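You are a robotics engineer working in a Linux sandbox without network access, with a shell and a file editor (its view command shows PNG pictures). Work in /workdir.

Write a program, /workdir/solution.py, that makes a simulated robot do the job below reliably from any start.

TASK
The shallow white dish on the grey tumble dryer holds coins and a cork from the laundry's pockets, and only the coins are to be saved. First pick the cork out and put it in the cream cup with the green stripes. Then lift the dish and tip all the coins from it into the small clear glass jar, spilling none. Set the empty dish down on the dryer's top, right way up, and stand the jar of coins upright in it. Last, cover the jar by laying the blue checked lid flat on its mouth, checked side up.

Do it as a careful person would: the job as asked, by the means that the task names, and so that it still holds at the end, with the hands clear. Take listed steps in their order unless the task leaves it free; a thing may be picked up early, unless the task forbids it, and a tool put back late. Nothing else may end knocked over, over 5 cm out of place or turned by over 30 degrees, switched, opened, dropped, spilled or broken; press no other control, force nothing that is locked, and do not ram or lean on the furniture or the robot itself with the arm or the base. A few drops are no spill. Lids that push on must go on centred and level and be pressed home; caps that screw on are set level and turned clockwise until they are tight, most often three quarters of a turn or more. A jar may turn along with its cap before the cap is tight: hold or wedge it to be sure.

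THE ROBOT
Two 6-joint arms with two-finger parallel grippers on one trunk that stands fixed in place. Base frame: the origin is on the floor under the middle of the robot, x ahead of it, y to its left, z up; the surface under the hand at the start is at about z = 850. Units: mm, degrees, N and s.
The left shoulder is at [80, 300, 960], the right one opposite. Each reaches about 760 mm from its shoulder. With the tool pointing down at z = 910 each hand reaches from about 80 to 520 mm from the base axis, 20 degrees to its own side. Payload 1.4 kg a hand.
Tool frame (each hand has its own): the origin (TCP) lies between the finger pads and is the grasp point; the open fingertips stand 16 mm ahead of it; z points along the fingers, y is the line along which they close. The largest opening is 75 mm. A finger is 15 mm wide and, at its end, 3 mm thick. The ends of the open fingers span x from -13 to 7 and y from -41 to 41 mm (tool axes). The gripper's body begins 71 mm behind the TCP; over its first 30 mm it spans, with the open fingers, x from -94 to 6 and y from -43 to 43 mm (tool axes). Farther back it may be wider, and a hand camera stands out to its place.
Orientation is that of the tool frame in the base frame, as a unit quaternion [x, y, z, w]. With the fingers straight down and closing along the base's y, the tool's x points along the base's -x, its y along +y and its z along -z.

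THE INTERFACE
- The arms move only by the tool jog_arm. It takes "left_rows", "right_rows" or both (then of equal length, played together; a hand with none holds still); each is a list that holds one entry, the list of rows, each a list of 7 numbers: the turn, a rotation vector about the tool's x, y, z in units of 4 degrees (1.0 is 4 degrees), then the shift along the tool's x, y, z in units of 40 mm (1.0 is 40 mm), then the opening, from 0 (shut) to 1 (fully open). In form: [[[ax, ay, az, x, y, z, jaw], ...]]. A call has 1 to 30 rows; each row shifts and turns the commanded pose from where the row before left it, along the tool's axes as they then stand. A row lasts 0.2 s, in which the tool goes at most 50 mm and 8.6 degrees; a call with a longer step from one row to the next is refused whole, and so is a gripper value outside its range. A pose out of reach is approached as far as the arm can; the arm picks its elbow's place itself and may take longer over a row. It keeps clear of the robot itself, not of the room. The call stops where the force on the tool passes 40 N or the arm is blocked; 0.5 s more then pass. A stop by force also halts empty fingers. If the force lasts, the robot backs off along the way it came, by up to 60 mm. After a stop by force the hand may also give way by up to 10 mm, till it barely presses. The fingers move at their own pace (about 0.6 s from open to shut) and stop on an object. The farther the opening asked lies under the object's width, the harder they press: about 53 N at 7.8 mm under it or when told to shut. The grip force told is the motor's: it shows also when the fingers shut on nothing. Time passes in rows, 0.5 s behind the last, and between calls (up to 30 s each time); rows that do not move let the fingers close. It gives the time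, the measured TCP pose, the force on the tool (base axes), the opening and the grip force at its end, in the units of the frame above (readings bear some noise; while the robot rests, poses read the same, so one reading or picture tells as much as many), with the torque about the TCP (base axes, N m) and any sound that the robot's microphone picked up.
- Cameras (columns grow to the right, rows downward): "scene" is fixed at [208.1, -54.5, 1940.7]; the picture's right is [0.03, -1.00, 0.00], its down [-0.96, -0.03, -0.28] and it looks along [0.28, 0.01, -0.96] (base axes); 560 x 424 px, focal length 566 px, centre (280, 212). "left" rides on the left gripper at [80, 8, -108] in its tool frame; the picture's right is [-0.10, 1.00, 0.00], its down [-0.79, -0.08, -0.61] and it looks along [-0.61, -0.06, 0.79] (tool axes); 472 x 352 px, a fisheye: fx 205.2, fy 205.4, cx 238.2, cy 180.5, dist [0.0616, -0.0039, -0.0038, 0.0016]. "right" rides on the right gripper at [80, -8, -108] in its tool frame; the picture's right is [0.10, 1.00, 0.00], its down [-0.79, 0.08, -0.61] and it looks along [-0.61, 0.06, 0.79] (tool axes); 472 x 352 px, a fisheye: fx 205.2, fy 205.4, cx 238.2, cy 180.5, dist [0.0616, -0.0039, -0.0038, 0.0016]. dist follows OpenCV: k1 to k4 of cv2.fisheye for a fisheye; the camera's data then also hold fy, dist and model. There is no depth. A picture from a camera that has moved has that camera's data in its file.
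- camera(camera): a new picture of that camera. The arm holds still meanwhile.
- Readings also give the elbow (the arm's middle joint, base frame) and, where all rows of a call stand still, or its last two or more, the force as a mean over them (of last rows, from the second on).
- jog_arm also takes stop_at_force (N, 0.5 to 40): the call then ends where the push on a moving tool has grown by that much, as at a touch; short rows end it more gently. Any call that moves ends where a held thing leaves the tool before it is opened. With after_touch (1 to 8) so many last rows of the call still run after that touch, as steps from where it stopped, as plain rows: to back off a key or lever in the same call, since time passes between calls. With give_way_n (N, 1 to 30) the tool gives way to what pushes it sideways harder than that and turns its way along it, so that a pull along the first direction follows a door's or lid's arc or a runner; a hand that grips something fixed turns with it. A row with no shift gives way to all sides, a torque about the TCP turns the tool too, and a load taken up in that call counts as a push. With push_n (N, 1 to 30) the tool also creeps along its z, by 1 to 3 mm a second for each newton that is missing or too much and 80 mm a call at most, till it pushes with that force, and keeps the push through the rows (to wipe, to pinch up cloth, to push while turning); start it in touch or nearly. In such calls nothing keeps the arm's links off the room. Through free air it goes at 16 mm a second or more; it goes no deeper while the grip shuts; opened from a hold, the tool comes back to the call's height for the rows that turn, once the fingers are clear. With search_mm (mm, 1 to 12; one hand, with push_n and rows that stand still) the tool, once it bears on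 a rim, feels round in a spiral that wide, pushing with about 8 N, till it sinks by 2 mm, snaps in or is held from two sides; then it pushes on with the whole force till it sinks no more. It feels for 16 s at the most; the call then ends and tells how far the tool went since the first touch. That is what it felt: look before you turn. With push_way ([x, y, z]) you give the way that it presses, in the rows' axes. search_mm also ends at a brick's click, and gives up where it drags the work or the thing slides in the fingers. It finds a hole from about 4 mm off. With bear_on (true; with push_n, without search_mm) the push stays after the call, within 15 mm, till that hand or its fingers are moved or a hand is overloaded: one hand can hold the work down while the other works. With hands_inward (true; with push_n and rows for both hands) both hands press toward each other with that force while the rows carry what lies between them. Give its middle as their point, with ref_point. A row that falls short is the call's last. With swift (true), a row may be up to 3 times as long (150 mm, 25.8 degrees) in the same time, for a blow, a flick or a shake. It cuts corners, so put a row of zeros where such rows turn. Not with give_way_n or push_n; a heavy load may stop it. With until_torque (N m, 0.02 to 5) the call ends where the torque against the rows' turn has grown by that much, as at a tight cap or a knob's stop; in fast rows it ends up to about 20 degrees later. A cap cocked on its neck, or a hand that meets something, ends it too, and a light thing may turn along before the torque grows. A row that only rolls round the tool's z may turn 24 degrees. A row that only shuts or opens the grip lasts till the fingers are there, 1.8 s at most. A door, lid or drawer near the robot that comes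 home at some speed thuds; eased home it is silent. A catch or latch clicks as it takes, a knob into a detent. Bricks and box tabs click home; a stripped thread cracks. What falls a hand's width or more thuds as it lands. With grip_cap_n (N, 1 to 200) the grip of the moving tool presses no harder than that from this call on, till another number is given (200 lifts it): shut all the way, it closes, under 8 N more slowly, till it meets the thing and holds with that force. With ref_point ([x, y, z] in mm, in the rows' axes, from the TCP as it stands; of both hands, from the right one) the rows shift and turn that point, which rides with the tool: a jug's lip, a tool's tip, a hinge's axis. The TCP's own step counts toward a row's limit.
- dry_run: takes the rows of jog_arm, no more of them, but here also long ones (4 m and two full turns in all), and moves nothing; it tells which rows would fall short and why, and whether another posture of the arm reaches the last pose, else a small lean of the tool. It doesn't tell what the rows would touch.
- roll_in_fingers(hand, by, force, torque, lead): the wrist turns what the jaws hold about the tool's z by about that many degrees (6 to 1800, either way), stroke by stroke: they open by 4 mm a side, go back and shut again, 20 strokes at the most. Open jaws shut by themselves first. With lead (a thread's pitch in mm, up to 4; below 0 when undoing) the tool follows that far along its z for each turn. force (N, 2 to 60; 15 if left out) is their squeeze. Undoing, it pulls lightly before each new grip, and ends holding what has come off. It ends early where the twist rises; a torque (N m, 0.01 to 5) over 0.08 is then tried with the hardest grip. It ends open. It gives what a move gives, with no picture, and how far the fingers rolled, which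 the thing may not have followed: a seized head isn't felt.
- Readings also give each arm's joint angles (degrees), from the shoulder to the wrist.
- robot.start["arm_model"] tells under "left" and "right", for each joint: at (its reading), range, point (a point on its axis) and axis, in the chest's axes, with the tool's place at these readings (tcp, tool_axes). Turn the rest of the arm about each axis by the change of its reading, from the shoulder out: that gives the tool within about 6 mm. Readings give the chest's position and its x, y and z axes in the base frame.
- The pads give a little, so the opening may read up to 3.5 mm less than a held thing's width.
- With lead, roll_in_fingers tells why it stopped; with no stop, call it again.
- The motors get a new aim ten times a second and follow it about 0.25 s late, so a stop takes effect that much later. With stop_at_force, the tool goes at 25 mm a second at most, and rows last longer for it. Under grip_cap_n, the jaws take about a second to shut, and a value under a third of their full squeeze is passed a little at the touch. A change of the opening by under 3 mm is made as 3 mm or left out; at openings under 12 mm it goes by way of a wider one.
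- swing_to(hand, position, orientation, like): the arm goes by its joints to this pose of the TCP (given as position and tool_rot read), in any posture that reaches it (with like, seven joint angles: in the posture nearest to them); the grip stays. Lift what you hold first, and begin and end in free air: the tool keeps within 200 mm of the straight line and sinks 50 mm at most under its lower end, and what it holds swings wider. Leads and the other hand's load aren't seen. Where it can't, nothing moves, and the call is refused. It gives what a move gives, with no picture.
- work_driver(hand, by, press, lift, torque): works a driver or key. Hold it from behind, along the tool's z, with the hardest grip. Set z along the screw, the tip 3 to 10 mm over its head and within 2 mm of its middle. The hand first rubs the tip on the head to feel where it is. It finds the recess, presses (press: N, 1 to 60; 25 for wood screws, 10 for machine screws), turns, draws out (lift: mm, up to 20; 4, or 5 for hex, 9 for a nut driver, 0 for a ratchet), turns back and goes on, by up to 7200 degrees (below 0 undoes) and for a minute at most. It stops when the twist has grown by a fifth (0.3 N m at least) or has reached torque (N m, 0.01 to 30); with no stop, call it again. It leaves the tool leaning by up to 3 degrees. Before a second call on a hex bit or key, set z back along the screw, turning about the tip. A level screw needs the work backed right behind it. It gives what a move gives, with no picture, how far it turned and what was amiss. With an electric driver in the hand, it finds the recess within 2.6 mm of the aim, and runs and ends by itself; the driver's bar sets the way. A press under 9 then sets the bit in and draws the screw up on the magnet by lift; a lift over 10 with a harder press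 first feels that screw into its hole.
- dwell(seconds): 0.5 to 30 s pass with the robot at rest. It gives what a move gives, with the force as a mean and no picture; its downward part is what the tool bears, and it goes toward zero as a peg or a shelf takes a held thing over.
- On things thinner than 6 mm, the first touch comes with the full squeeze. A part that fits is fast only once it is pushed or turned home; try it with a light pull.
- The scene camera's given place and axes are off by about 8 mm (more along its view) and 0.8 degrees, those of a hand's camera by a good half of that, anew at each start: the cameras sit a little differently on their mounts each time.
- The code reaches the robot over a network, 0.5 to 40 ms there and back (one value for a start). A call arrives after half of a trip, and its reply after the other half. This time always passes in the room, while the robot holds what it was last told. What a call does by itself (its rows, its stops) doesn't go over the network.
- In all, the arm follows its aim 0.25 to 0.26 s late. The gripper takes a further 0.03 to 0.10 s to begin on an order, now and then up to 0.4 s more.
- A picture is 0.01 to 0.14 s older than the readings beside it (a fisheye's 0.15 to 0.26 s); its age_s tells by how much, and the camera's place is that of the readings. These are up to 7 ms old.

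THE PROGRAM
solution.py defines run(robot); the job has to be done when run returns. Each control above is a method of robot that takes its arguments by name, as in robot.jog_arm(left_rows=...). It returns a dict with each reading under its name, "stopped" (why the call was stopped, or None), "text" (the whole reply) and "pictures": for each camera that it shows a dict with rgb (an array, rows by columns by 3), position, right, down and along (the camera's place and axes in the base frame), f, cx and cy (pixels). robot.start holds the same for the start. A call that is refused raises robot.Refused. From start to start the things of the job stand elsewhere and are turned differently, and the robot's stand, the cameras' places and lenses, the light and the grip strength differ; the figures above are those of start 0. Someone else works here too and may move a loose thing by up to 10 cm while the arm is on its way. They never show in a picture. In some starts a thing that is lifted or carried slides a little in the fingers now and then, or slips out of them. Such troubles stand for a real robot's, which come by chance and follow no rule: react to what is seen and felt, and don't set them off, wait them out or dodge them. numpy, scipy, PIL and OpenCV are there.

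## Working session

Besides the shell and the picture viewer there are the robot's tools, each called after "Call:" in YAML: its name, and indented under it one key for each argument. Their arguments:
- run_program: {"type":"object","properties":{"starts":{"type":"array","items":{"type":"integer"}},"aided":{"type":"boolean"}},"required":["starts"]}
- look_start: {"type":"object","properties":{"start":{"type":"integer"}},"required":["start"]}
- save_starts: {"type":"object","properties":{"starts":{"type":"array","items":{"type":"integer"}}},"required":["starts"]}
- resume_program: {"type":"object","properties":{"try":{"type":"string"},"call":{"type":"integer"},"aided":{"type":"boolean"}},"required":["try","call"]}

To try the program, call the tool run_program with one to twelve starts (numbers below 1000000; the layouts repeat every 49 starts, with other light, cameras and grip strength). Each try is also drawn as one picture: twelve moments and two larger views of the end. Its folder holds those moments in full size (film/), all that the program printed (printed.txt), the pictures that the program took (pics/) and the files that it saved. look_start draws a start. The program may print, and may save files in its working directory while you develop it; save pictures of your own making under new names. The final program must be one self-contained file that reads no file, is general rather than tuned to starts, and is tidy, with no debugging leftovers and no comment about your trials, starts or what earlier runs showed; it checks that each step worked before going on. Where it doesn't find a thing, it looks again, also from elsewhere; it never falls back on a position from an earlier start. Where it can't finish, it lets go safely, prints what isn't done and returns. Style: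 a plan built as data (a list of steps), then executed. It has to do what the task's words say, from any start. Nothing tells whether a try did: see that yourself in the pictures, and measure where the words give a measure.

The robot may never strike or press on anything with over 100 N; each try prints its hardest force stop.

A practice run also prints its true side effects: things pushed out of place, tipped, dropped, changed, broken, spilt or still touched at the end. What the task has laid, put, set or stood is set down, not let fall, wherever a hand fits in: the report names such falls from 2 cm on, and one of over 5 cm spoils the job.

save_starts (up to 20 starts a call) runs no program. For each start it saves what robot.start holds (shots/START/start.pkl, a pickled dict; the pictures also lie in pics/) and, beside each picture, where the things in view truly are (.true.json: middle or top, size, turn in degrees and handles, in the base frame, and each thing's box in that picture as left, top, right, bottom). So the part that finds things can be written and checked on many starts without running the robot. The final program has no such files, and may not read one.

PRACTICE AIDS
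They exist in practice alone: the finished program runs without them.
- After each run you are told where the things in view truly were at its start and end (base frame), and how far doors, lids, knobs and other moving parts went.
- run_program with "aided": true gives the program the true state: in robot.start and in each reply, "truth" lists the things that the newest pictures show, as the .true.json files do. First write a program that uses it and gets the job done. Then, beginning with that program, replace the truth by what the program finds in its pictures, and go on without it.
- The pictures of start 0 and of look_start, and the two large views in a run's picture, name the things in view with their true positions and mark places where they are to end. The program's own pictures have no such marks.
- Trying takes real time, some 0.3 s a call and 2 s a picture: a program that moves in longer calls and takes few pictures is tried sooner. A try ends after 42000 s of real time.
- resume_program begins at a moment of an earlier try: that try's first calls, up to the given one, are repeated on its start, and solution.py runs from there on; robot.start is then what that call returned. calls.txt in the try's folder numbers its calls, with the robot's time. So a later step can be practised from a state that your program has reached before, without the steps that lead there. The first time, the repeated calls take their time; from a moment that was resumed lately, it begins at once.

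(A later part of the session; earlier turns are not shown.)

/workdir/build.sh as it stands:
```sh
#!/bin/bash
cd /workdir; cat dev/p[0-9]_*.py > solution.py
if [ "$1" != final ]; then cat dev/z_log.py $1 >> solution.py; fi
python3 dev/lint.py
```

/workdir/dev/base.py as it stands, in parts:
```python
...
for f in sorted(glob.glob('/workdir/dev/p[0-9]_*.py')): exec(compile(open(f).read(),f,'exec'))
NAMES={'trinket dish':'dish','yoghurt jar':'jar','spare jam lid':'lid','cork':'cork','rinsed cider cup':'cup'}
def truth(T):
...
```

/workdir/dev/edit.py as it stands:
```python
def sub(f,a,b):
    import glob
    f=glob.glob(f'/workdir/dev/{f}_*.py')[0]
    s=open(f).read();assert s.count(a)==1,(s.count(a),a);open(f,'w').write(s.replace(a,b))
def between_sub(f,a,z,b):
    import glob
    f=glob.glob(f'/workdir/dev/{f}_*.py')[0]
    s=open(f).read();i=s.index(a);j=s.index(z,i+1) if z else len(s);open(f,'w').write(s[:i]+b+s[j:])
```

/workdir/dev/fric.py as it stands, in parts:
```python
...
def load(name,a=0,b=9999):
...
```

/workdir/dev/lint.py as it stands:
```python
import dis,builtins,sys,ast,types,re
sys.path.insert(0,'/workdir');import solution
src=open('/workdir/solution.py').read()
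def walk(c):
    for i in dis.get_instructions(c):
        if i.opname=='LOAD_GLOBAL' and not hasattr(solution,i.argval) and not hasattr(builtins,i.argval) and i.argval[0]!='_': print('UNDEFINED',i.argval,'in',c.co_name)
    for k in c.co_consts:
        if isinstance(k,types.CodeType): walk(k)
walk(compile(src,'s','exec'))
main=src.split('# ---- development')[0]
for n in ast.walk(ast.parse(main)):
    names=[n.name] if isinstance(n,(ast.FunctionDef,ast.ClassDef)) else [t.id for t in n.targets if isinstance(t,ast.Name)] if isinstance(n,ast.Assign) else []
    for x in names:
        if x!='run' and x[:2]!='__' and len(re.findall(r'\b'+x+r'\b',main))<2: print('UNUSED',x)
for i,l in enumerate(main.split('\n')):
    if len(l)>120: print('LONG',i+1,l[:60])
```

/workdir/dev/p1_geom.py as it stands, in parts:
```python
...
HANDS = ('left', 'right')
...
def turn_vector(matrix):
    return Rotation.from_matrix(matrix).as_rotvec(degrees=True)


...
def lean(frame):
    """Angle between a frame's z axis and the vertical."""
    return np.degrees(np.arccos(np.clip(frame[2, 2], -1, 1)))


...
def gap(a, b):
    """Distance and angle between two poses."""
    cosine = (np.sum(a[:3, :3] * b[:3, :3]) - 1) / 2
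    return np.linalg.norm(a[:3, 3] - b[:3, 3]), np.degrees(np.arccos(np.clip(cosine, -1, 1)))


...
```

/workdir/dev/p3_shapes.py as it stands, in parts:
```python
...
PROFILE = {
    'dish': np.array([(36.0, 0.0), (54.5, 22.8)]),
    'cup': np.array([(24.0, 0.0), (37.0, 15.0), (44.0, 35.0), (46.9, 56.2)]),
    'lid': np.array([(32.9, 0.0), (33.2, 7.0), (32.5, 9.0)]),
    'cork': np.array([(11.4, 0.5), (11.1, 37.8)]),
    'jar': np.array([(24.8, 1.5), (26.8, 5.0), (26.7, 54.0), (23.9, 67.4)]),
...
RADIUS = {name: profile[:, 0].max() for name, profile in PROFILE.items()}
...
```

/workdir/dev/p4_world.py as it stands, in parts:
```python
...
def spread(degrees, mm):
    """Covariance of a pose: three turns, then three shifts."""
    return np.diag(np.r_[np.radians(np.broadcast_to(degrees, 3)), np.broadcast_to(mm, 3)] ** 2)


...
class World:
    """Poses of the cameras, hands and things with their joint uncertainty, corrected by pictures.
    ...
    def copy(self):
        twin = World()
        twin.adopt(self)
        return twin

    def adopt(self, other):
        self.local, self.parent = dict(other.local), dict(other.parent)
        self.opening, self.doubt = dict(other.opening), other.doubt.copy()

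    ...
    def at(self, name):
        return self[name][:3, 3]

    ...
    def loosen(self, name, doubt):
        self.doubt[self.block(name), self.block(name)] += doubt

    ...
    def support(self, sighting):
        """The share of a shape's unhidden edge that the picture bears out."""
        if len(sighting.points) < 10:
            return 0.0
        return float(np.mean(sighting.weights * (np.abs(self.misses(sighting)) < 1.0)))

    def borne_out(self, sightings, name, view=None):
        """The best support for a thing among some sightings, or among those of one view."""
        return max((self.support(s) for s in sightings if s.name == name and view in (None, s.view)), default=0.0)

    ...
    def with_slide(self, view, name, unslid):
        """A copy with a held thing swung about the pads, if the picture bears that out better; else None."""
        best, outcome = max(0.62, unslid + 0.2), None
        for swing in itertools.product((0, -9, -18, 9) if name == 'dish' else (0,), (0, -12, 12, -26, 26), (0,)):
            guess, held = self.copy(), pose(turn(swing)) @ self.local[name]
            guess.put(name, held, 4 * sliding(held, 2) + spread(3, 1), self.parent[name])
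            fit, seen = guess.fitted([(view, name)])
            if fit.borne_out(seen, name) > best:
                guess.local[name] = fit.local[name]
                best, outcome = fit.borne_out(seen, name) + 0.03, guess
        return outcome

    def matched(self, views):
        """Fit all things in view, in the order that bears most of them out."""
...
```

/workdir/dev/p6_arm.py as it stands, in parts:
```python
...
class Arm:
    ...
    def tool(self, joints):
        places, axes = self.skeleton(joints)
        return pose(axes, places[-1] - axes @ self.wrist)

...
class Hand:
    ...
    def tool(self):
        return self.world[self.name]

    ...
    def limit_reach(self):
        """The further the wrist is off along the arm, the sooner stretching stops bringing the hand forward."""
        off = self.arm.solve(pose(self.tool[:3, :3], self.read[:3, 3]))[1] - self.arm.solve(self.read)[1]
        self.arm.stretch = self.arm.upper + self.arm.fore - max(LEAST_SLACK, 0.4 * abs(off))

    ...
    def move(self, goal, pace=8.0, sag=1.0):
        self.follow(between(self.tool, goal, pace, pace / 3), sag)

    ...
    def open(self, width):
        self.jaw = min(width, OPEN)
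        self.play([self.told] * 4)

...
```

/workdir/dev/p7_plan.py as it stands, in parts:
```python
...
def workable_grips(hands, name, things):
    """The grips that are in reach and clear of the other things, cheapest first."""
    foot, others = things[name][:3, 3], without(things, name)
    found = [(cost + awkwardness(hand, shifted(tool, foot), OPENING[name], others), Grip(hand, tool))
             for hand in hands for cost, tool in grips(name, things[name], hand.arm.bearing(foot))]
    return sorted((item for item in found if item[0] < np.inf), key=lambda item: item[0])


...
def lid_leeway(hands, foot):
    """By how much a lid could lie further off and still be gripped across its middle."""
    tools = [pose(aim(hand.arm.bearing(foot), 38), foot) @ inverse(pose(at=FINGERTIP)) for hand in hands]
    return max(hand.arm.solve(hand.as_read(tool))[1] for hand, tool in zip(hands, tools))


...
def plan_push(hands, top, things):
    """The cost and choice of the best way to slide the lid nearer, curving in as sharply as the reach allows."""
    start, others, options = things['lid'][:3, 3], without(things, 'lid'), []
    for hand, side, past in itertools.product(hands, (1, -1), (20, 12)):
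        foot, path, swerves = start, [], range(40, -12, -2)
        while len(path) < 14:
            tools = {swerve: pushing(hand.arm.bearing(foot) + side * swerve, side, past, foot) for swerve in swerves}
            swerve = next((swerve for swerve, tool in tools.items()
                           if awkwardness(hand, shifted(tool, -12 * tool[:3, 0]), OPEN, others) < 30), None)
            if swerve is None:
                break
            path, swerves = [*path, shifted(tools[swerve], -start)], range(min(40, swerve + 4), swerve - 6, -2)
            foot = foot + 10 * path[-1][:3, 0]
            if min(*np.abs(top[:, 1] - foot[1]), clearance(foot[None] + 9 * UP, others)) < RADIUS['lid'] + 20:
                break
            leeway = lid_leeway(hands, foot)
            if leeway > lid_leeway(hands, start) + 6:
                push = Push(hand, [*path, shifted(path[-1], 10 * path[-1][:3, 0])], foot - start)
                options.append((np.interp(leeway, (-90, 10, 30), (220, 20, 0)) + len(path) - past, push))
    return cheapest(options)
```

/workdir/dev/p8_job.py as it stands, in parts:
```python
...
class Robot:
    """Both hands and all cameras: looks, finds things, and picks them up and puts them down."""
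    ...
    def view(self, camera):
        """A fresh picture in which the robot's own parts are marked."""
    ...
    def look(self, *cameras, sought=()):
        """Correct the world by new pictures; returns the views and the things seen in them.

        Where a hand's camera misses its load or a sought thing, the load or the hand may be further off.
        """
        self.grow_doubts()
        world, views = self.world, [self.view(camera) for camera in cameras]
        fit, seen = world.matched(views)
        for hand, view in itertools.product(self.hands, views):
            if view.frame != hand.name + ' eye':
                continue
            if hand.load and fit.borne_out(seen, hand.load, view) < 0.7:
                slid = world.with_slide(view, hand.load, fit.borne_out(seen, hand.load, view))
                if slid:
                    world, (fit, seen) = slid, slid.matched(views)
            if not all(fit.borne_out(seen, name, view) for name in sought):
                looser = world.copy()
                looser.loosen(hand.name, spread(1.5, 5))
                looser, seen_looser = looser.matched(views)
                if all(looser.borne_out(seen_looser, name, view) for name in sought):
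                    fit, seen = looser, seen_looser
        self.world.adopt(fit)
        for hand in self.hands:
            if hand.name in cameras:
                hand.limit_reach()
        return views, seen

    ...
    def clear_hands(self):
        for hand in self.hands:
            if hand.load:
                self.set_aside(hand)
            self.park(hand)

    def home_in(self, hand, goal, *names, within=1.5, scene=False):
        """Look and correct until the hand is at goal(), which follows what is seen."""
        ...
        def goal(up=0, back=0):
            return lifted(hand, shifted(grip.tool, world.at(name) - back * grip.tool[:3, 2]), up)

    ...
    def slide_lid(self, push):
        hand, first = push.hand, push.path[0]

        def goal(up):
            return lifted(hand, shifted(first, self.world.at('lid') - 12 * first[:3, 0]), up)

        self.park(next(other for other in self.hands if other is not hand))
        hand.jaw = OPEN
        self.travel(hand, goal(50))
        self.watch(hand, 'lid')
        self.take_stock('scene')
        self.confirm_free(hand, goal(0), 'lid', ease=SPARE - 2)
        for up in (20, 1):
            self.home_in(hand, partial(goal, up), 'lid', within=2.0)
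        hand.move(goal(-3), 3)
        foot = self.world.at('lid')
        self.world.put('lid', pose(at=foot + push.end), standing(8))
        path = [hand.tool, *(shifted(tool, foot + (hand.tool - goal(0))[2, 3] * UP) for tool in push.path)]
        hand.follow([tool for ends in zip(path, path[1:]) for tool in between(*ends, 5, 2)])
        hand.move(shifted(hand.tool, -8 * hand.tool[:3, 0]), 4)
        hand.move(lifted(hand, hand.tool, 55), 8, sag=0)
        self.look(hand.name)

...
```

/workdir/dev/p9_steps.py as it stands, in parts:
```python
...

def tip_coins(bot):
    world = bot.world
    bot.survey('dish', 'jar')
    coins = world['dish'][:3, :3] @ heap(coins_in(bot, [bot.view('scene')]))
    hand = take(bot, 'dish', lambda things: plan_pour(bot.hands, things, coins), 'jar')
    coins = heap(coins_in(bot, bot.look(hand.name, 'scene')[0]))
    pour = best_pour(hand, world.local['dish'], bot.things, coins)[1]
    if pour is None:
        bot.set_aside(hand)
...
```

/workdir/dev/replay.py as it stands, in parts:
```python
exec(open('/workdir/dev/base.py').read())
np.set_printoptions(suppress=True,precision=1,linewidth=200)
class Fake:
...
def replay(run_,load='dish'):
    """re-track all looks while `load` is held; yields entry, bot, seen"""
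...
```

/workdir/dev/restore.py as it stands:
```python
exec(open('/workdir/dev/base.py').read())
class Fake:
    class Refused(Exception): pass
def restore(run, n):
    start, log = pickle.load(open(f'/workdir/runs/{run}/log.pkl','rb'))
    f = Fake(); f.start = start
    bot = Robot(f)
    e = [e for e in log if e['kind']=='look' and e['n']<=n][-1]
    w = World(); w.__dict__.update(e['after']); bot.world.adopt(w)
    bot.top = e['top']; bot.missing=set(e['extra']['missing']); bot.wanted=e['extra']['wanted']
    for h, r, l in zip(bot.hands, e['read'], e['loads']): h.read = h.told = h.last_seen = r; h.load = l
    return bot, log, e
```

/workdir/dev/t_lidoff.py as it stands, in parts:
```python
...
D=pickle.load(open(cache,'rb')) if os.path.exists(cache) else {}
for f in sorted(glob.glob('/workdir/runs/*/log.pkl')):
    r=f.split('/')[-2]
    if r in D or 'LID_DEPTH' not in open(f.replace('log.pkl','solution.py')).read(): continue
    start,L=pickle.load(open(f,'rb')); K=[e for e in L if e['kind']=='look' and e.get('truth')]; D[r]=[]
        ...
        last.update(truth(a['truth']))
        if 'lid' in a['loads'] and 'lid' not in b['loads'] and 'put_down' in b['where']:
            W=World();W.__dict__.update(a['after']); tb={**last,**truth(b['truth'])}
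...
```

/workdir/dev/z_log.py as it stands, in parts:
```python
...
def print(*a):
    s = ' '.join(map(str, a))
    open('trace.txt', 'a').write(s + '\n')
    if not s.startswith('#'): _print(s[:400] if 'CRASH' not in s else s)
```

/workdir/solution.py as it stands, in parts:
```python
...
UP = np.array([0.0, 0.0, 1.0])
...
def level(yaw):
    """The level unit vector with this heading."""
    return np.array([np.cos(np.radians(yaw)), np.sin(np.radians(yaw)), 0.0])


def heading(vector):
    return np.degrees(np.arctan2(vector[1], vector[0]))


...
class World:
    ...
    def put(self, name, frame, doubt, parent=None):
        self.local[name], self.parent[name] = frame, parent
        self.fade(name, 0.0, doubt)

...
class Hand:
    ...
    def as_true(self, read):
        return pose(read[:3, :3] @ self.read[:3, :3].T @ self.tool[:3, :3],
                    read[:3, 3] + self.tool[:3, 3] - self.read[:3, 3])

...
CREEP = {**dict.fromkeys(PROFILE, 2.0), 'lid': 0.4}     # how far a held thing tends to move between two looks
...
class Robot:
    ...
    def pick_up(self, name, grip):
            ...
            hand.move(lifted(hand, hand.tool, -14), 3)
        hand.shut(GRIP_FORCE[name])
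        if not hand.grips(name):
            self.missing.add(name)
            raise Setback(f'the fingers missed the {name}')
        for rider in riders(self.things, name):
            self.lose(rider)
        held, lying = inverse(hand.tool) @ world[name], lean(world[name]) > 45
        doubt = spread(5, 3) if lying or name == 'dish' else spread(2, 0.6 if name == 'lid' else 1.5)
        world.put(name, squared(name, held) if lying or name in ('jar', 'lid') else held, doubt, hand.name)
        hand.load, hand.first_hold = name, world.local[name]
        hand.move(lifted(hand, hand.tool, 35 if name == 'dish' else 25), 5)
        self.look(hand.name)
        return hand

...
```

```bash
cd /workdir && cat > /tmp/t.py <<'E'
exec(open('/workdir/dev/restore.py').read())
for r in ('049_start16','049_start65','049_start135','049_start37'):
    start,log=pickle.load(open(f'/workdir/runs/{r}/log.pkl','rb'))
    ns=[e['n'] for e in log if e['kind']=='look' and ('fetch_lid>survey' in e['where'] or e['where'].endswith('cover_jar>stack>take>pick_up>take_stock'))]
    for n in ns:
        bot,log,e=restore(r,n); f=bot.world.at('lid')
        for h in bot.hands: h.limit_reach()
        c,p=plan_push(bot.hands,bot.top,bot.things)
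        g=workable_grips(bot.hands,'lid',bot.things)
        print(r,n,e['where'][-28:],truth(e['truth']).get('lid'),round(lid_leeway(bot.hands,f)),p and (p.hand.name,len(p.path),p.end.round(),round(lid_leeway(bot.hands,f+p.end))),g and (round(g[0][0]),round(np.degrees(np.arcsin(-g[0][1].tool[2,2])))))
E
python3 /tmp/t.py; cat dev/replay2.py | head -30
```

```text
049_start16 222 >fetch_lid>survey>take_stock [747. 149. 850.] -5 ('left', 6, array([-22., -45.,   0.]), 4) (47, 36)
049_start16 248 >fetch_lid>survey>take_stock [731. 111. 850.] 2 None (33, 36)
049_start16 253 tack>take>pick_up>take_stock [731. 111. 850.] 2 None (34, 36)
049_start65 243 >fetch_lid>survey>take_stock [747. 149. 850.] -5 ('left', 6, array([-21., -45.,   0.]), 4) (48, 36)
049_start65 263 >fetch_lid>survey>take_stock [732. 113. 850.] 1 None (32, 36)
049_start65 268 tack>take>pick_up>take_stock [732. 113. 850.] 0 None (33, 36)
049_start135 242 >fetch_lid>survey>take_stock [728.  31. 850.] -3 ('left', 12, array([-72., -82.,   0.]), 31) (42, 36)
049_start135 291 >fetch_lid>survey>take_stock [662. -42. 850.] 19 ('left', 3, array([-15., -13.,   0.]), 38) (10, 38)
049_start135 298 tack>take>pick_up>take_stock [662. -42. 850.] 19 ('left', 3, array([-15., -13.,   0.]), 38) (10, 38)
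049_start135 338 >fetch_lid>survey>take_stock [508.  54. 926.] 145 None (5, 50)
049_start135 343 tack>take>pick_up>take_stock [508.  54. 926.] 146 None (5, 50)
049_start37 231 >fetch_lid>survey>take_stock [728.  31. 850.] -31 ('left', 15, array([ -57., -128.,    0.]), 36) []
049_start37 262 >fetch_lid>survey>take_stock [728.  31. 850.] -26 ('left', 13, array([ -65., -101.,    0.]), 34) []
049_start37 293 >fetch_lid>survey>take_stock [664. -65. 850.] 30 ('left', 2, array([-7., -7.,  0.]), 39) (6, 38)
049_start37 300 tack>take>pick_up>take_stock [664. -65. 850.] 26 ('left', 2, array([-7., -7.,  0.]), 35) (6, 38)
__name__='x';exec(open('/workdir/dev/replay.py').read())
for r in sorted(sum((glob.glob(f'/workdir/runs/{p}*') for p in sys.argv[1:]),[])):
    o=r[-11:]
    for ld,onto in (('jar','dish'),('lid','jar')):
        E=[];T={}
        for e,bot,views,seen in replay(r,ld):
            T.update({NAMES.get(t['name']):t for t in e['truth']});w=bot.world
            if ld in T and onto in T:
                d=apply(w[ld],(0,0,HEIGHT[ld]/2))-T[ld]['centre']-(apply(w[onto],(0,0,HEIGHT[onto]/2))-T[onto]['centre'])
                E.append((d,round(lean(w[ld])),T[ld]['tilt'],round(w.borne_out(seen,ld),2),round(w.borne_out(seen,onto),2)))
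        if E: o+=f' | {ld} {E[-2][0]} last {E[-1][0]} '+str(E[-1][1:])
    print(o,flush=True)
```

```bash
cd /workdir && cat dev/replay.py | head -40; cat > dev/t_droop.py <<'E'
exec(open('/workdir/dev/base.py').read())
for f in sorted(glob.glob('/workdir/runs/0[2-9]*/log.pkl')):
    X=pickle.load(open(f,'rb'))
    if not isinstance(X,tuple): continue
    K=[e for e in X[1] if e.get('kind')=='look' and e.get('truth') and 'dish' in e.get('loads',())]
    out=[];prev=None
    for e in K:
        W=World();W.__dict__.update(e['after']); h=HANDS[e['loads'].index('dish')]
        t=[t['tilt'] for t in e['truth'] if t['name']=='trinket dish']
        if e['where'].endswith('pick_up'): prev=None
        g=gap(prev,W.local['dish'])[1] if prev is not None else 0; prev=W.local['dish']
        sup=max([s for v,n,s in e['seen'] if n=='dish' and e['cams'][v]!='scene'],default=0)
        if (t and abs(t[0]-lean(W['dish']))>6) or g>8 or (h in e['cams'] and sup<0.6): out.append(f"#{e['n']} {h[0]}{np.sign(W.local['dish'][1,2]):+.0f} d{g:.0f} t{lean(W['dish']):.0f}/{t} s{sup:.2f}")
    if out: print(f.split('/')[-2],out[:4])
E
python3 dev/t_droop.py
```

```text
exec(open('/workdir/dev/base.py').read())
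np.set_printoptions(suppress=True,precision=1,linewidth=200)
class Fake:
    def camera(s,camera): return {'pictures':{camera:s.pics[camera]}}
def replay(run_,load='dish'):
    """re-track all looks while `load` is held; yields entry, bot, seen"""
    start,L=pickle.load(open(run_+'/log.pkl','rb'));f=Fake();f.start=start;bot=Robot(f);going=False
    for e in L:
        if e['kind']!='look': continue
        if load not in e['loads']: going=False;continue
        if not going:
            b=World();b.__dict__.update(e['before']);bot.world.adopt(b)
        for i,h in enumerate(bot.hands):
            if going: bot.world.local[h.name]=h.as_true(e['read'][i])
            h.read=e['read'][i];h.last_seen=e['last_seen'][i];h.load=e['loads'][i]
        going=True;bot.world.opening=dict(e['before']['opening']);f.pics=dict(zip(e['cams'],e['pics']))
        views,seen=bot.look(*e['cams'],sought=['jar'] if 'home_in' in e['where'] and load=='dish' and 'tip' in e['where'] else [])
        yield e,bot,views,seen
def dish_errors(run_,verbose=False):
    E=[]
    for e,bot,views,seen in replay(run_):
        T={NAMES.get(t['name']):t for t in e['truth']};w=bot.world
        if 'dish' in T and 'jar' in T:
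            d=apply(w['dish'],(0,0,12))-T['dish']['centre']-(apply(w['jar'],(0,0,34))-T['jar']['centre'])
            if verbose: print(e['n'],d,round(lean(w['dish'])),T['dish']['tilt'],[(s.view.frame[0],s.name,round(w.support(s),2)) for s in seen if s.name in('dish','jar')])
            if 'look_at_coins' in e['where']: E.append([np.linalg.norm(d[:2]),abs(d[2]),abs(lean(w['dish'])-T['dish']['tilt']),w.borne_out(seen,'dish',views[0])])
    return np.array(E)
if __name__=='__main__':
    for pre in sys.argv[1:]:
        for r in sorted(glob.glob(f'/workdir/runs/{pre}*')):
            E=dish_errors(r,len(sys.argv)==2 and 'start' in pre)
            if len(E): print(r[-11:],'mean',E.mean(0),'max',E.max(0)[:3],flush=True)
026_start53 ['#117 r-1 d1 t88/[88] s0.56']
029_start72 ['#56 r+1 d15 t14/[13] s0.81', '#157 r+1 d1 t1/[1] s0.52']
034_start99 ['#146 r-1 d0 t39/[38] s0.60']
045_start23 ['#202 l-1 d1 t110/[111] s0.60']
045_start34 ['#180 r-1 d1 t3/[11] s0.90', '#181 r-1 d0 t4/[11] s0.00']
047_start37 ['#251 l+1 d0 t3/[28] s0.00', '#255 l+1 d0 t3/[30] s0.00', '#258 l+1 d0 t3/[30] s0.00', '#262 l+1 d1 t1/[29] s0.00']
```

```bash
cd /workdir && python3 - <<'E'
exec(open('dev/edit.py').read())
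sub('p4','''        for swing in itertools.product((0, -9, -18, 9) if name == 'dish' else (0,), (0, -12, 12, -26, 26), (0,)):
''','''        droops = np.sign(self.local[name][1, 2]) * np.array((0, 9, 18, -9, 27, 36) if name == 'dish' else (0,))
        for swing in itertools.product(droops, (0, -12, 12, -26, 26), (0,)):
''')
sub('p8','''            if not all(fit.borne_out(seen, name, view) for name in sought):
                looser = world.copy()
                looser.loosen(hand.name, spread(1.5, 5))
                looser, seen_looser = looser.matched(views)
                if all(looser.borne_out(seen_looser, name, view) for name in sought):
                    fit, seen = looser, seen_looser
''','''            weakest = min((fit.borne_out(seen, name, view) for name in sought), default=1.0)
            if weakest < 0.75:
                looser = world.copy()
                looser.loosen(hand.name, spread(1.5, 5))
                looser, seen_looser = looser.matched(views)
                if all(looser.borne_out(seen_looser, name, view) > weakest + 0.15 for name in sought):
                    fit, seen = looser, seen_looser
''')
sub('p8','''        for up in (20, 1):
            self.home_in(hand, partial(goal, up), 'lid', within=2.0)
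        hand.move(goal(-3), 3)
''','''        self.home_in(hand, lambda: goal(20), 'lid', within=2.5)
        hand.move(goal(-7), 3)
''')
sub('p7',"< RADIUS['lid'] + 20:","< RADIUS['lid'] + 12:")
E
cat > /tmp/t.py <<'E'
__name__='x';exec(open('/workdir/dev/replay.py').read())
def relook(run,n,sought):
    start,L=pickle.load(open(f'/workdir/runs/{run}/log.pkl','rb'));f=Fake();f.start=start;bot=Robot(f)
    e=[e for e in L if e['kind']=='look' and e['n']==n][0]
    b=World();b.__dict__.update(e['before']);bot.world.adopt(b)
    for i,h in enumerate(bot.hands): h.read=e['read'][i];h.last_seen=e['last_seen'][i];h.load=e['loads'][i]
    f.pics=dict(zip(e['cams'],e['pics'])); t=time.time()
    views,seen=bot.look(*e['cams'],sought=sought); w=bot.world
    h=[h for h in bot.hands if h.name in e['cams']][0]
    print(run,n,[(s.view.frame[0],s.name,round(w.support(s),2)) for s in seen],'dp',h.tool[:3,3]-h.read[:3,3],turn_vector(h.read[:3,:3].T@h.tool[:3,:3]),'dish tilt',round(lean(w['dish'])),round(time.time()-t,1))
relook('047_start37',251,['jar'])
relook('049_start37',234,['lid'])
relook('049_start37',238,['lid'])
relook('049_start37',247,['lid'])
E
cp /tmp/t.py dev/t_relook.py; python3 /tmp/t.py; O=1 python3 dev/pics.py 049_start37 hand 1.5 2 - 234 247 266 275
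```

```text
047_start37 251 [('l', 'dish', 0.93), ('s', 'dish', 0.98), ('l', 'cup', 0.67), ('s', 'cup', 1.0), ('s', 'lid', 1.0)] dp [ 11.5   4.2 -14.3] [ 2.9  2.4 -2. ] dish tilt 29 2.7
049_start37 234 [('l', 'lid', 0.62)] dp [  6.4 -10.7 -11.4] [-2.  -1.7  1. ] dish tilt 0 0.3
049_start37 238 [('l', 'lid', 0.91)] dp [ 11.8  -8.8 -20.4] [-4.4  0.1 -3.9] dish tilt 0 0.1
049_start37 247 [('l', 'lid', 0.91)] dp [ 12.2  -9.  -17.8] [-4.3 -0.3 -4.3] dish tilt 0 0.1
```

View /tmp/m.png

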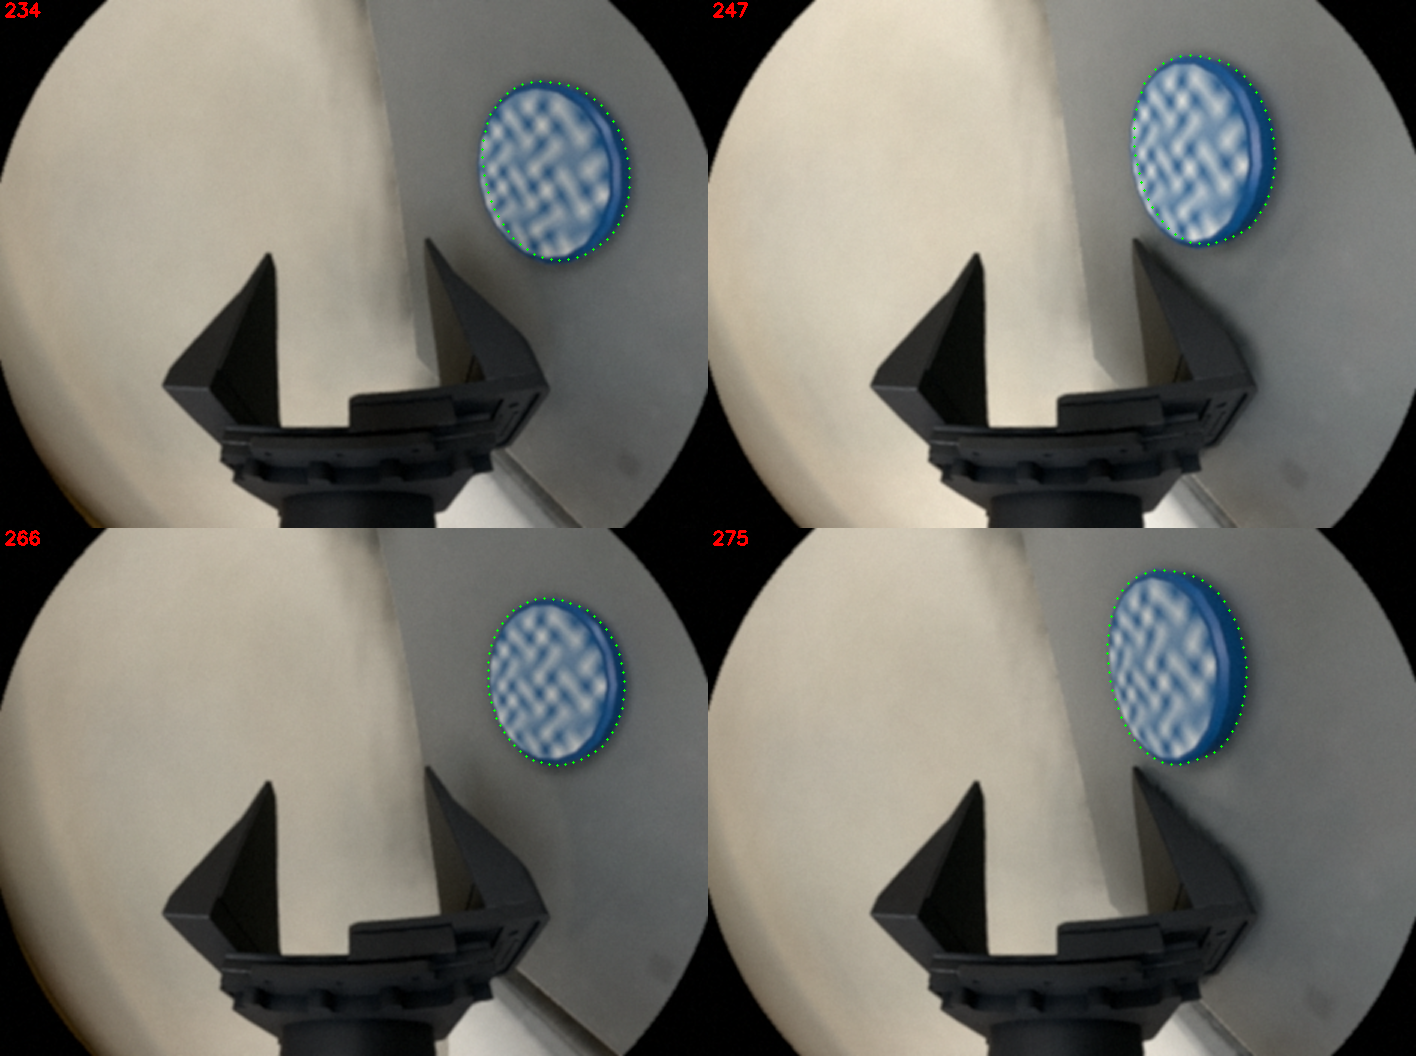

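```bash
cd /workdir && cat > dev/t_loose2.py <<'E'
__name__='x';exec(open('/workdir/dev/replay.py').read())
tot=0
for f_ in sorted(glob.glob('/workdir/runs/03[3-8]*/log.pkl')+glob.glob('/workdir/runs/04[2-9]*/log.pkl'))[int(sys.argv[1])::2]:
    start,L=pickle.load(open(f_,'rb'));f=Fake();f.start=start;bot=Robot(f)
    K=[e for e in L if e['kind']=='look']
    for k,e in enumerate(K):
        wh=e['where']; ld=[l for l in e['loads'] if l]
        if e['cams'][0]=='scene' or 'take_stock' in wh: continue
        W=World();W.__dict__.update(e['after']); hn=e['cams'][0]
        if 'pick_up' in wh and not ld: s=min((n for n in PROFILE if n in W and (n!='dish' or 'tip_coins' in wh)),key=lambda n:np.linalg.norm(W.at(n)-W.at(hn)))
        elif ld and 'pick_up' not in wh and 'set_aside' not in wh: s={'cork':'cup','dish':'jar','jar':'dish','lid':'jar','coin':'dish'}[ld[0]]
        else: continue
        sup=max([x for v,n,x in e['seen'] if n==s and v==0],default=0)
        if not 0<sup<0.75 or (ld==['dish'] and lean(W['dish'])>85): continue
        tot+=1
        b=World();b.__dict__.update(e['before']);bot.world.adopt(b)
        for i,h in enumerate(bot.hands): h.read=e['read'][i];h.last_seen=e['last_seen'][i];h.load=e['loads'][i]
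        f.pics=dict(zip(e['cams'],e['pics']))
        views,seen=bot.look(*e['cams'],sought=[s]); w=bot.world
        if gap(w[hn],W[hn])[0]>2.5:
            i=HANDS.index(hn); nx=[x for x in K[k+1:] if hn in x['cams']][:2]
            print(f_.split('/')[-2],e['n'],wh[-22:],s,'old',[(n,round(x,2)) for v,n,x in e['seen'] if v==0],W.at(hn)-e['read'][i][:3,3],'new',[(x.name,round(w.support(x),2)) for x in seen if x.view is views[0]],w.at(hn)-e['read'][i][:3,3],'later',[x['after']['local'][hn][:3,3]-x['read'][i][:3,3] for x in nx][-1:],flush=True)
print(tot)
E
(OMP_NUM_THREADS=1 python3 dev/t_loose2.py 0 > /tmp/a.txt 2>&1 & OMP_NUM_THREADS=1 python3 dev/t_loose2.py 1 > /tmp/b.txt 2>&1; wait); cat /tmp/a.txt /tmp/b.txt | cut -c1-330 | head -40
```

```text
042_start212 194 k>take>pick_up>home_in jar old [('cup', 0.67), ('lid', 1.0), ('jar', 0.51)] [-0.6 -1.4 -6. ] new [('cup', 0.69), ('lid', 1.0), ('jar', 0.68)] [-3.3  1.2 -6.5] later [array([-0.8, -3.4, -5.6])]
047_start37 258 ins>succeeds>tip_coins jar old [('cup', 0.65), ('jar', 0.52)] [  6.1   7.3 -11. ] new [('dish', 0.94), ('cup', 0.64), ('jar', 0.62)] [ 10.3   4.3 -13.1] later [array([  2.3,  13.8, -13.9])]
047_start37 273 ins>succeeds>tip_coins jar old [('jar', 0.72)] [  2.3  13.8 -13.9] new [('dish', 0.9), ('jar', 0.63)] [  8.4   7.9 -17.3] later [array([  4.1,  13.6, -13.1])]
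047_start37 288 ins>succeeds>tip_coins jar old [('jar', 0.73)] [  4.1  13.6 -13.1] new [('dish', 0.91), ('jar', 0.67)] [  9.5   8.2 -16.4] later [array([  4.1,  12.1, -12.6])]
047_start37 326 ins>succeeds>tip_coins jar old [('jar', 0.49)] [ 2.2 13.3 -9. ] new [('dish', 0.92), ('jar', 0.55)] [  9.2   4.4 -13.9] later [array([-3.1, 11.2, -6.9])]
237
044_start34 31 k>take>pick_up>home_in cork old [('lid', 0.59), ('cork', 0.56)] [-10.1   4.6  18. ] new [('cup', 0.62), ('lid', 0.75), ('cork', 0.95), ('jar', 0.65)] [-14.3  -0.6   4.3] later [array([-21.3,   1.9,   2.9])]
239
```

```bash
cd /workdir && ./build.sh
```

```text
(no output)
```

Call:
run_program:
  starts: [86,114]
  aided: true

```text
start 86: the program ran to its end; ended at 400 s after 320 calls; force stops 0; side effects: none; picture: runs/050_start86/film.png
truly, at the start (base frame, mm): cork middle [658.0, -252.0, 878.0], turned -90.0 degrees; rinsed cider cup middle [813.0, -176.0, 879.0], turned 91.0 degrees; trinket dish middle [646.0, -270.0, 862.0], turned -90.0 degrees; yoghurt jar middle [582.0, -94.0, 884.0], turned 159.0 degrees; coin middle [640.0, -284.0, 863.0], turned -170.0 degrees; coin middle [662.0, -286.0, 861.0], turned -51.0 degrees; tumble dryer top top [585.0, -100.0, 850.0], turned -90.0 degrees; spare jam lid middle [728.0, 31.0, 855.0], turned -62.0 degrees; tumble dryer power button middle [294.0, -250.0, 760.0], slid to -0.0 (shut 0.0, open 2.0); tumble dryer start button middle [294.0, -355.0, 760.0], slid to -0.0 (shut 0.0, open 2.0); tumble dryer water tank middle [368.0, 88.0, 768.0], slid to 0.0 (shut 0.0, open 200.0); tumble dryer program dial middle [286.0, -95.0, 776.0], turned to 0.0 degrees (shut 0.0, open 315.0); washing machine program dial middle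 [296.0, 555.0, 776.0], turned to 0.0 degrees (shut 0.0, open 315.0); guest towel middle [570.0, 550.0, 861.0], its own corners [[354.0, 676.0, 853.0], [355.0, 668.0, 859.0], [352.0, 663.0, 864.0], [370.0, 670.0, 870.0]], 26% lying open
truly, at the end (base frame, mm): rinsed cider cup middle [813.0, -176.0, 879.0], turned 91.0 degrees; trinket dish middle [490.0, 36.0, 862.0], turned -56.0 degrees; tumble dryer top top [585.0, -100.0, 850.0], turned -90.0 degrees; spare jam lid middle [494.0, 35.0, 931.0], turned -65.0 degrees; guest towel middle [570.0, 550.0, 861.0], its own corners [[354.0, 676.0, 853.0], [355.0, 668.0, 859.0], [352.0, 663.0, 864.0], [370.0, 670.0, 870.0]], 26% lying open; tumble dryer start button middle [294.0, -355.0, 760.0], slid to -0.0 (shut 0.0, open 2.0)
truly, parts that move: tumble dryer power button slides from 0 (shut) to 2 (open) mm: -0 at the start, -0 to -0 on the way, -0 at the end; tumble dryer start button slides from 0 (shut) to 2 (open) mm: -0 at the start, -0 to -0 on the way, -0 at the end; tumble dryer water tank slides from 0 (shut) to 200 (open) mm: 0 at the start, 0 to 0 on the way, 0 at the end; tumble dryer program dial turns from 0 (shut) to 315 (open) degrees: 0 at the start, 0 to 0 on the way, 0 at the end; washing machine program dial turns from 0 (shut) to 315 (open) degrees: 0 at the start, 0 to 0 on the way, 0 at the end; washing machine start button slides from 0 (shut) to 2 (open) mm: -0 at the start, -0 to -0 on the way, -0 at the end; washing machine power button slides from 0 (shut) to 2 (open) mm: -0 at the start, -0 to -0 on the way, -0 at the end; washing machine soap drawer slides from 0 (shut) to 200 (open) mm: 0 at the start, 0 to 0 on the way, 0 at the end
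All steps are done.

start 114: the program ran to its end; ended at 360 s after 322 calls; force stops 0; side effects: none; picture: runs/050_start114/film.png
truly, at the start (base frame, mm): cork middle [662.0, -152.0, 878.0], turned -90.0 degrees; rinsed cider cup middle [731.0, -14.0, 879.0], turned -3.0 degrees; trinket dish middle [650.0, -170.0, 862.0], turned -90.0 degrees; yoghurt jar middle [585.0, 12.0, 884.0], turned 73.0 degrees; coin middle [644.0, -184.0, 863.0], turned -170.0 degrees; coin middle [666.0, -186.0, 861.0], turned -51.0 degrees; tumble dryer top top [585.0, 0.0, 850.0], turned -90.0 degrees; spare jam lid middle [747.0, 149.0, 855.0], turned 81.0 degrees; tumble dryer water tank middle [368.0, 188.0, 768.0], slid to 0.0 (shut 0.0, open 200.0); tumble dryer program dial middle [286.0, 5.0, 776.0], turned to 0.0 degrees (shut 0.0, open 315.0); washing machine program dial middle [296.0, 655.0, 776.0], turned to 0.0 degrees (shut 0.0, open 315.0); guest towel middle [570.0, 650.0, 861.0], its own corners [[354.0, 776.0, 853.0], [355.0, 768.0, 859.0], [352.0, 763.0, 864.0], [370.0, 770.0, 870.0]], 26% lying open
truly, at the end (base frame, mm): cork middle [725.0, -11.0, 874.0], turned -122.0 degrees; rinsed cider cup middle [731.0, -14.0, 879.0], turned -2.0 degrees; trinket dish middle [469.0, 114.0, 862.0], turned -57.0 degrees; yoghurt jar middle [466.0, 116.0, 892.0], turned 76.0 degrees; coin middle [472.0, 120.0, 863.0], turned -42.0 degrees; coin middle [473.0, 119.0, 865.0], turned -43.0 degrees; coin middle [464.0, 106.0, 866.0], turned 137.0 degrees; tumble dryer top top [585.0, 0.0, 850.0], turned -90.0 degrees; spare jam lid middle [469.0, 116.0, 931.0], turned 83.0 degrees; guest towel middle [570.0, 650.0, 861.0], its own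 corners [[354.0, 776.0, 853.0], [355.0, 768.0, 859.0], [352.0, 763.0, 864.0], [370.0, 770.0, 870.0]], 26% lying open; tumble dryer water tank middle [368.0, 188.0, 768.0], slid to 0.0 (shut 0.0, open 200.0)
truly, parts that move: tumble dryer water tank slides from 0 (shut) to 200 (open) mm: 0 at the start, 0 to 0 on the way, 0 at the end; tumble dryer program dial turns from 0 (shut) to 315 (open) degrees: 0 at the start, 0 to 0 on the way, 0 at the end; washing machine program dial turns from 0 (shut) to 315 (open) degrees: 0 at the start, 0 to 0 on the way, 0 at the end; washing machine start button slides from 0 (shut) to 2 (open) mm: -0 at the start, -0 to -0 on the way, -0 at the end; washing machine power button slides from 0 (shut) to 2 (open) mm: -0 at the start, -0 to -0 on the way, -0 at the end; tumble dryer start button slides from 0 (shut) to 2 (open) mm: -0 at the start, -0 to -0 on the way, -0 at the end; tumble dryer power button slides from 0 (shut) to 2 (open) mm: -0 at the start, -0 to -0 on the way, -0 at the end
The check failed: lay the lid on the jar.
All steps are done.
```

```bash
cd /workdir && python3 dev/t_lidoff.py | head -6; cat > dev/t_lidprior.py <<'E'
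__name__='x';exec(open('/workdir/dev/replay.py').read())
import os
if not os.path.exists('/tmp/lidseq.pkl'):
    S=[]
    for f in sorted(glob.glob('/workdir/runs/*/log.pkl')):
        if 'LID_DEPTH' not in open(f.replace('log.pkl','solution.py')).read(): continue
        start,L=pickle.load(open(f,'rb')); K=[e for e in L if e['kind']=='look' and e.get('truth')]
        last={};cur=[]
        for a,b in zip(K,K[1:]):
            last.update(truth(a['truth']))
            if 'lid' in a['loads']:
                cur.append(a)
                if 'lid' not in b['loads']:
                    if 'put_down' in b['where'] and last['lid'][2]>900: S.append((f.split('/')[-2],start,cur,dict(last)))
                    cur=[]
    pickle.dump(S,open('/tmp/lidseq.pkl','wb')); sys.exit()
S=pickle.load(open('/tmp/lidseq.pkl','rb'))
for arg in sys.argv[1:]:
    mm,creep=map(float,arg.split(','))
    CREEP['lid']=creep; E=[]
    for r,start,cur,last in S:
        f=Fake();f.start=start;bot=Robot(f)
        for k,e in enumerate(cur):
            if not k:
                b=World();b.__dict__.update(e['before']);bot.world.adopt(b); w=bot.world
                w.put('lid',w.local['lid'],spread(2,(mm,mm,0.6)),w.parent['lid'])
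            for i,h in enumerate(bot.hands):
                if k: w.local[h.name]=h.as_true(e['read'][i])
                h.read=e['read'][i];h.last_seen=e['last_seen'][i];h.load=e['loads'][i]
            w.opening=dict(e['before']['opening']);f.pics=dict(zip(e['cams'],e['pics']))
            bot.look(*e['cams'])
        y=heading(w[w.parent['lid']][:3,2]); M=np.array([level(y),level(y+90),UP])
        E.append(M@((w.at('lid')-last['lid'])-(w.at('jar')-last['jar'])))
    E=np.array(E); print(arg,len(E),E.mean(0),E.std(0).round(2).tolist(),np.sort(E[:,0])[[0,1,2,3,-4,-3,-2,-1]],flush=True)
E
python3 dev/t_lidprior.py; (OMP_NUM_THREADS=1 python3 dev/t_lidprior.py 0.6,0.4 1.5,0.4 > /tmp/a.txt 2>&1 & OMP_NUM_THREADS=1 python3 dev/t_lidprior.py 3,0.4 3,1.5 > /tmp/b.txt 2>&1; wait); cat /tmp/a.txt /tmp/b.txt
```

```text
037_start99 left 40 esterr [7.  0.1] aim [ 0.9 -4. ] drift [0. 0.] final [-6.  -4.1] 64.8
049_start16 left 33 esterr [-1.5  0.6] aim [ 3.9 -1.2] drift [ 1.3 -0.5] final [ 6.7 -2.3] 62.0
049_start135 right 34 esterr [-2.2  0.2] aim [3.4 0.8] drift [ 0.8 -0.6] final [ 6.4 -0. ] 61.9
050_start114 left 35 esterr [-1.  -0.3] aim [3.9 0.9] drift [ 1.3 -0.5] final [6.3 0.8] 61.9
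038_start115 right 43 esterr [ 0.5 -0. ] aim [3.6 0.1] drift [ 1.9 -0.6] final [ 5.1 -0.5] 61.9
028_start66 right 46 esterr [5.5 0.7] aim [ 4.7 -2.2] drift [-2.6  1.8] final [-3.4 -1.1] 64.0
0.6,0.4 62 [ 3.1 -0.1 -0.2] [1.54, 0.56, 1.07] [-2.2 -1.5 -1.   0.5  5.   5.2  6.2  6.5]
1.5,0.4 62 [ 3.2 -0.  -0.3] [1.47, 0.61, 1.07] [-0.9 -0.3 -0.2  0.5  5.2  5.5  6.5  6.7]
3,0.4 62 [ 3.3  0.  -0.3] [1.42, 0.64, 1.07] [-0.   0.5  0.5  1.1  5.5  5.7  6.6  6.9]
3,1.5 62 [ 3.4 -0.  -0.3] [1.43, 0.63, 1.06] [-0.   0.5  0.6  0.7  5.9  6.   6.9  7.1]
```

```bash
cd /workdir && python3 - <<'E'
exec(open('dev/edit.py').read())
sub('p8',"spread(2, 0.6 if name == 'lid' else 1.5)","spread(2, (3, 3, 0.6) if name == 'lid' else 1.5)")
E
./build.sh final && cp solution.py dev/final_v4.txt && wc -l solution.py && head -30 solution.py
```

```text
1903 solution.py
"""Put the cork in the cup, tip the coins into the jar, stand the jar in the dish and lay the lid on it.

The things are found by fitting their outlines to the pictures. One estimate holds their poses together
with those of the hands and cameras, so every look also corrects for how far the soft arms are off.
PLAN lists the steps; each is carried out, checked by sight, and tried again after a setback.
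"""
import itertools
import math
from collections import Counter, namedtuple
from functools import lru_cache, partial

import cv2
import numpy as np
from scipy import ndimage
from scipy.spatial.transform import Rotation

TOP = 850.0
TOP_DEPTH = 550.0
HANDS = ('left', 'right')
OPEN = 75.0
UP = np.array([0.0, 0.0, 1.0])


# ---------------------------------------------------------------- poses

def turn(vector):
    """Rotation matrix of a rotation vector in degrees."""
    return cv2.Rodrigues(np.radians(np.asarray(vector, float)))[0]
```

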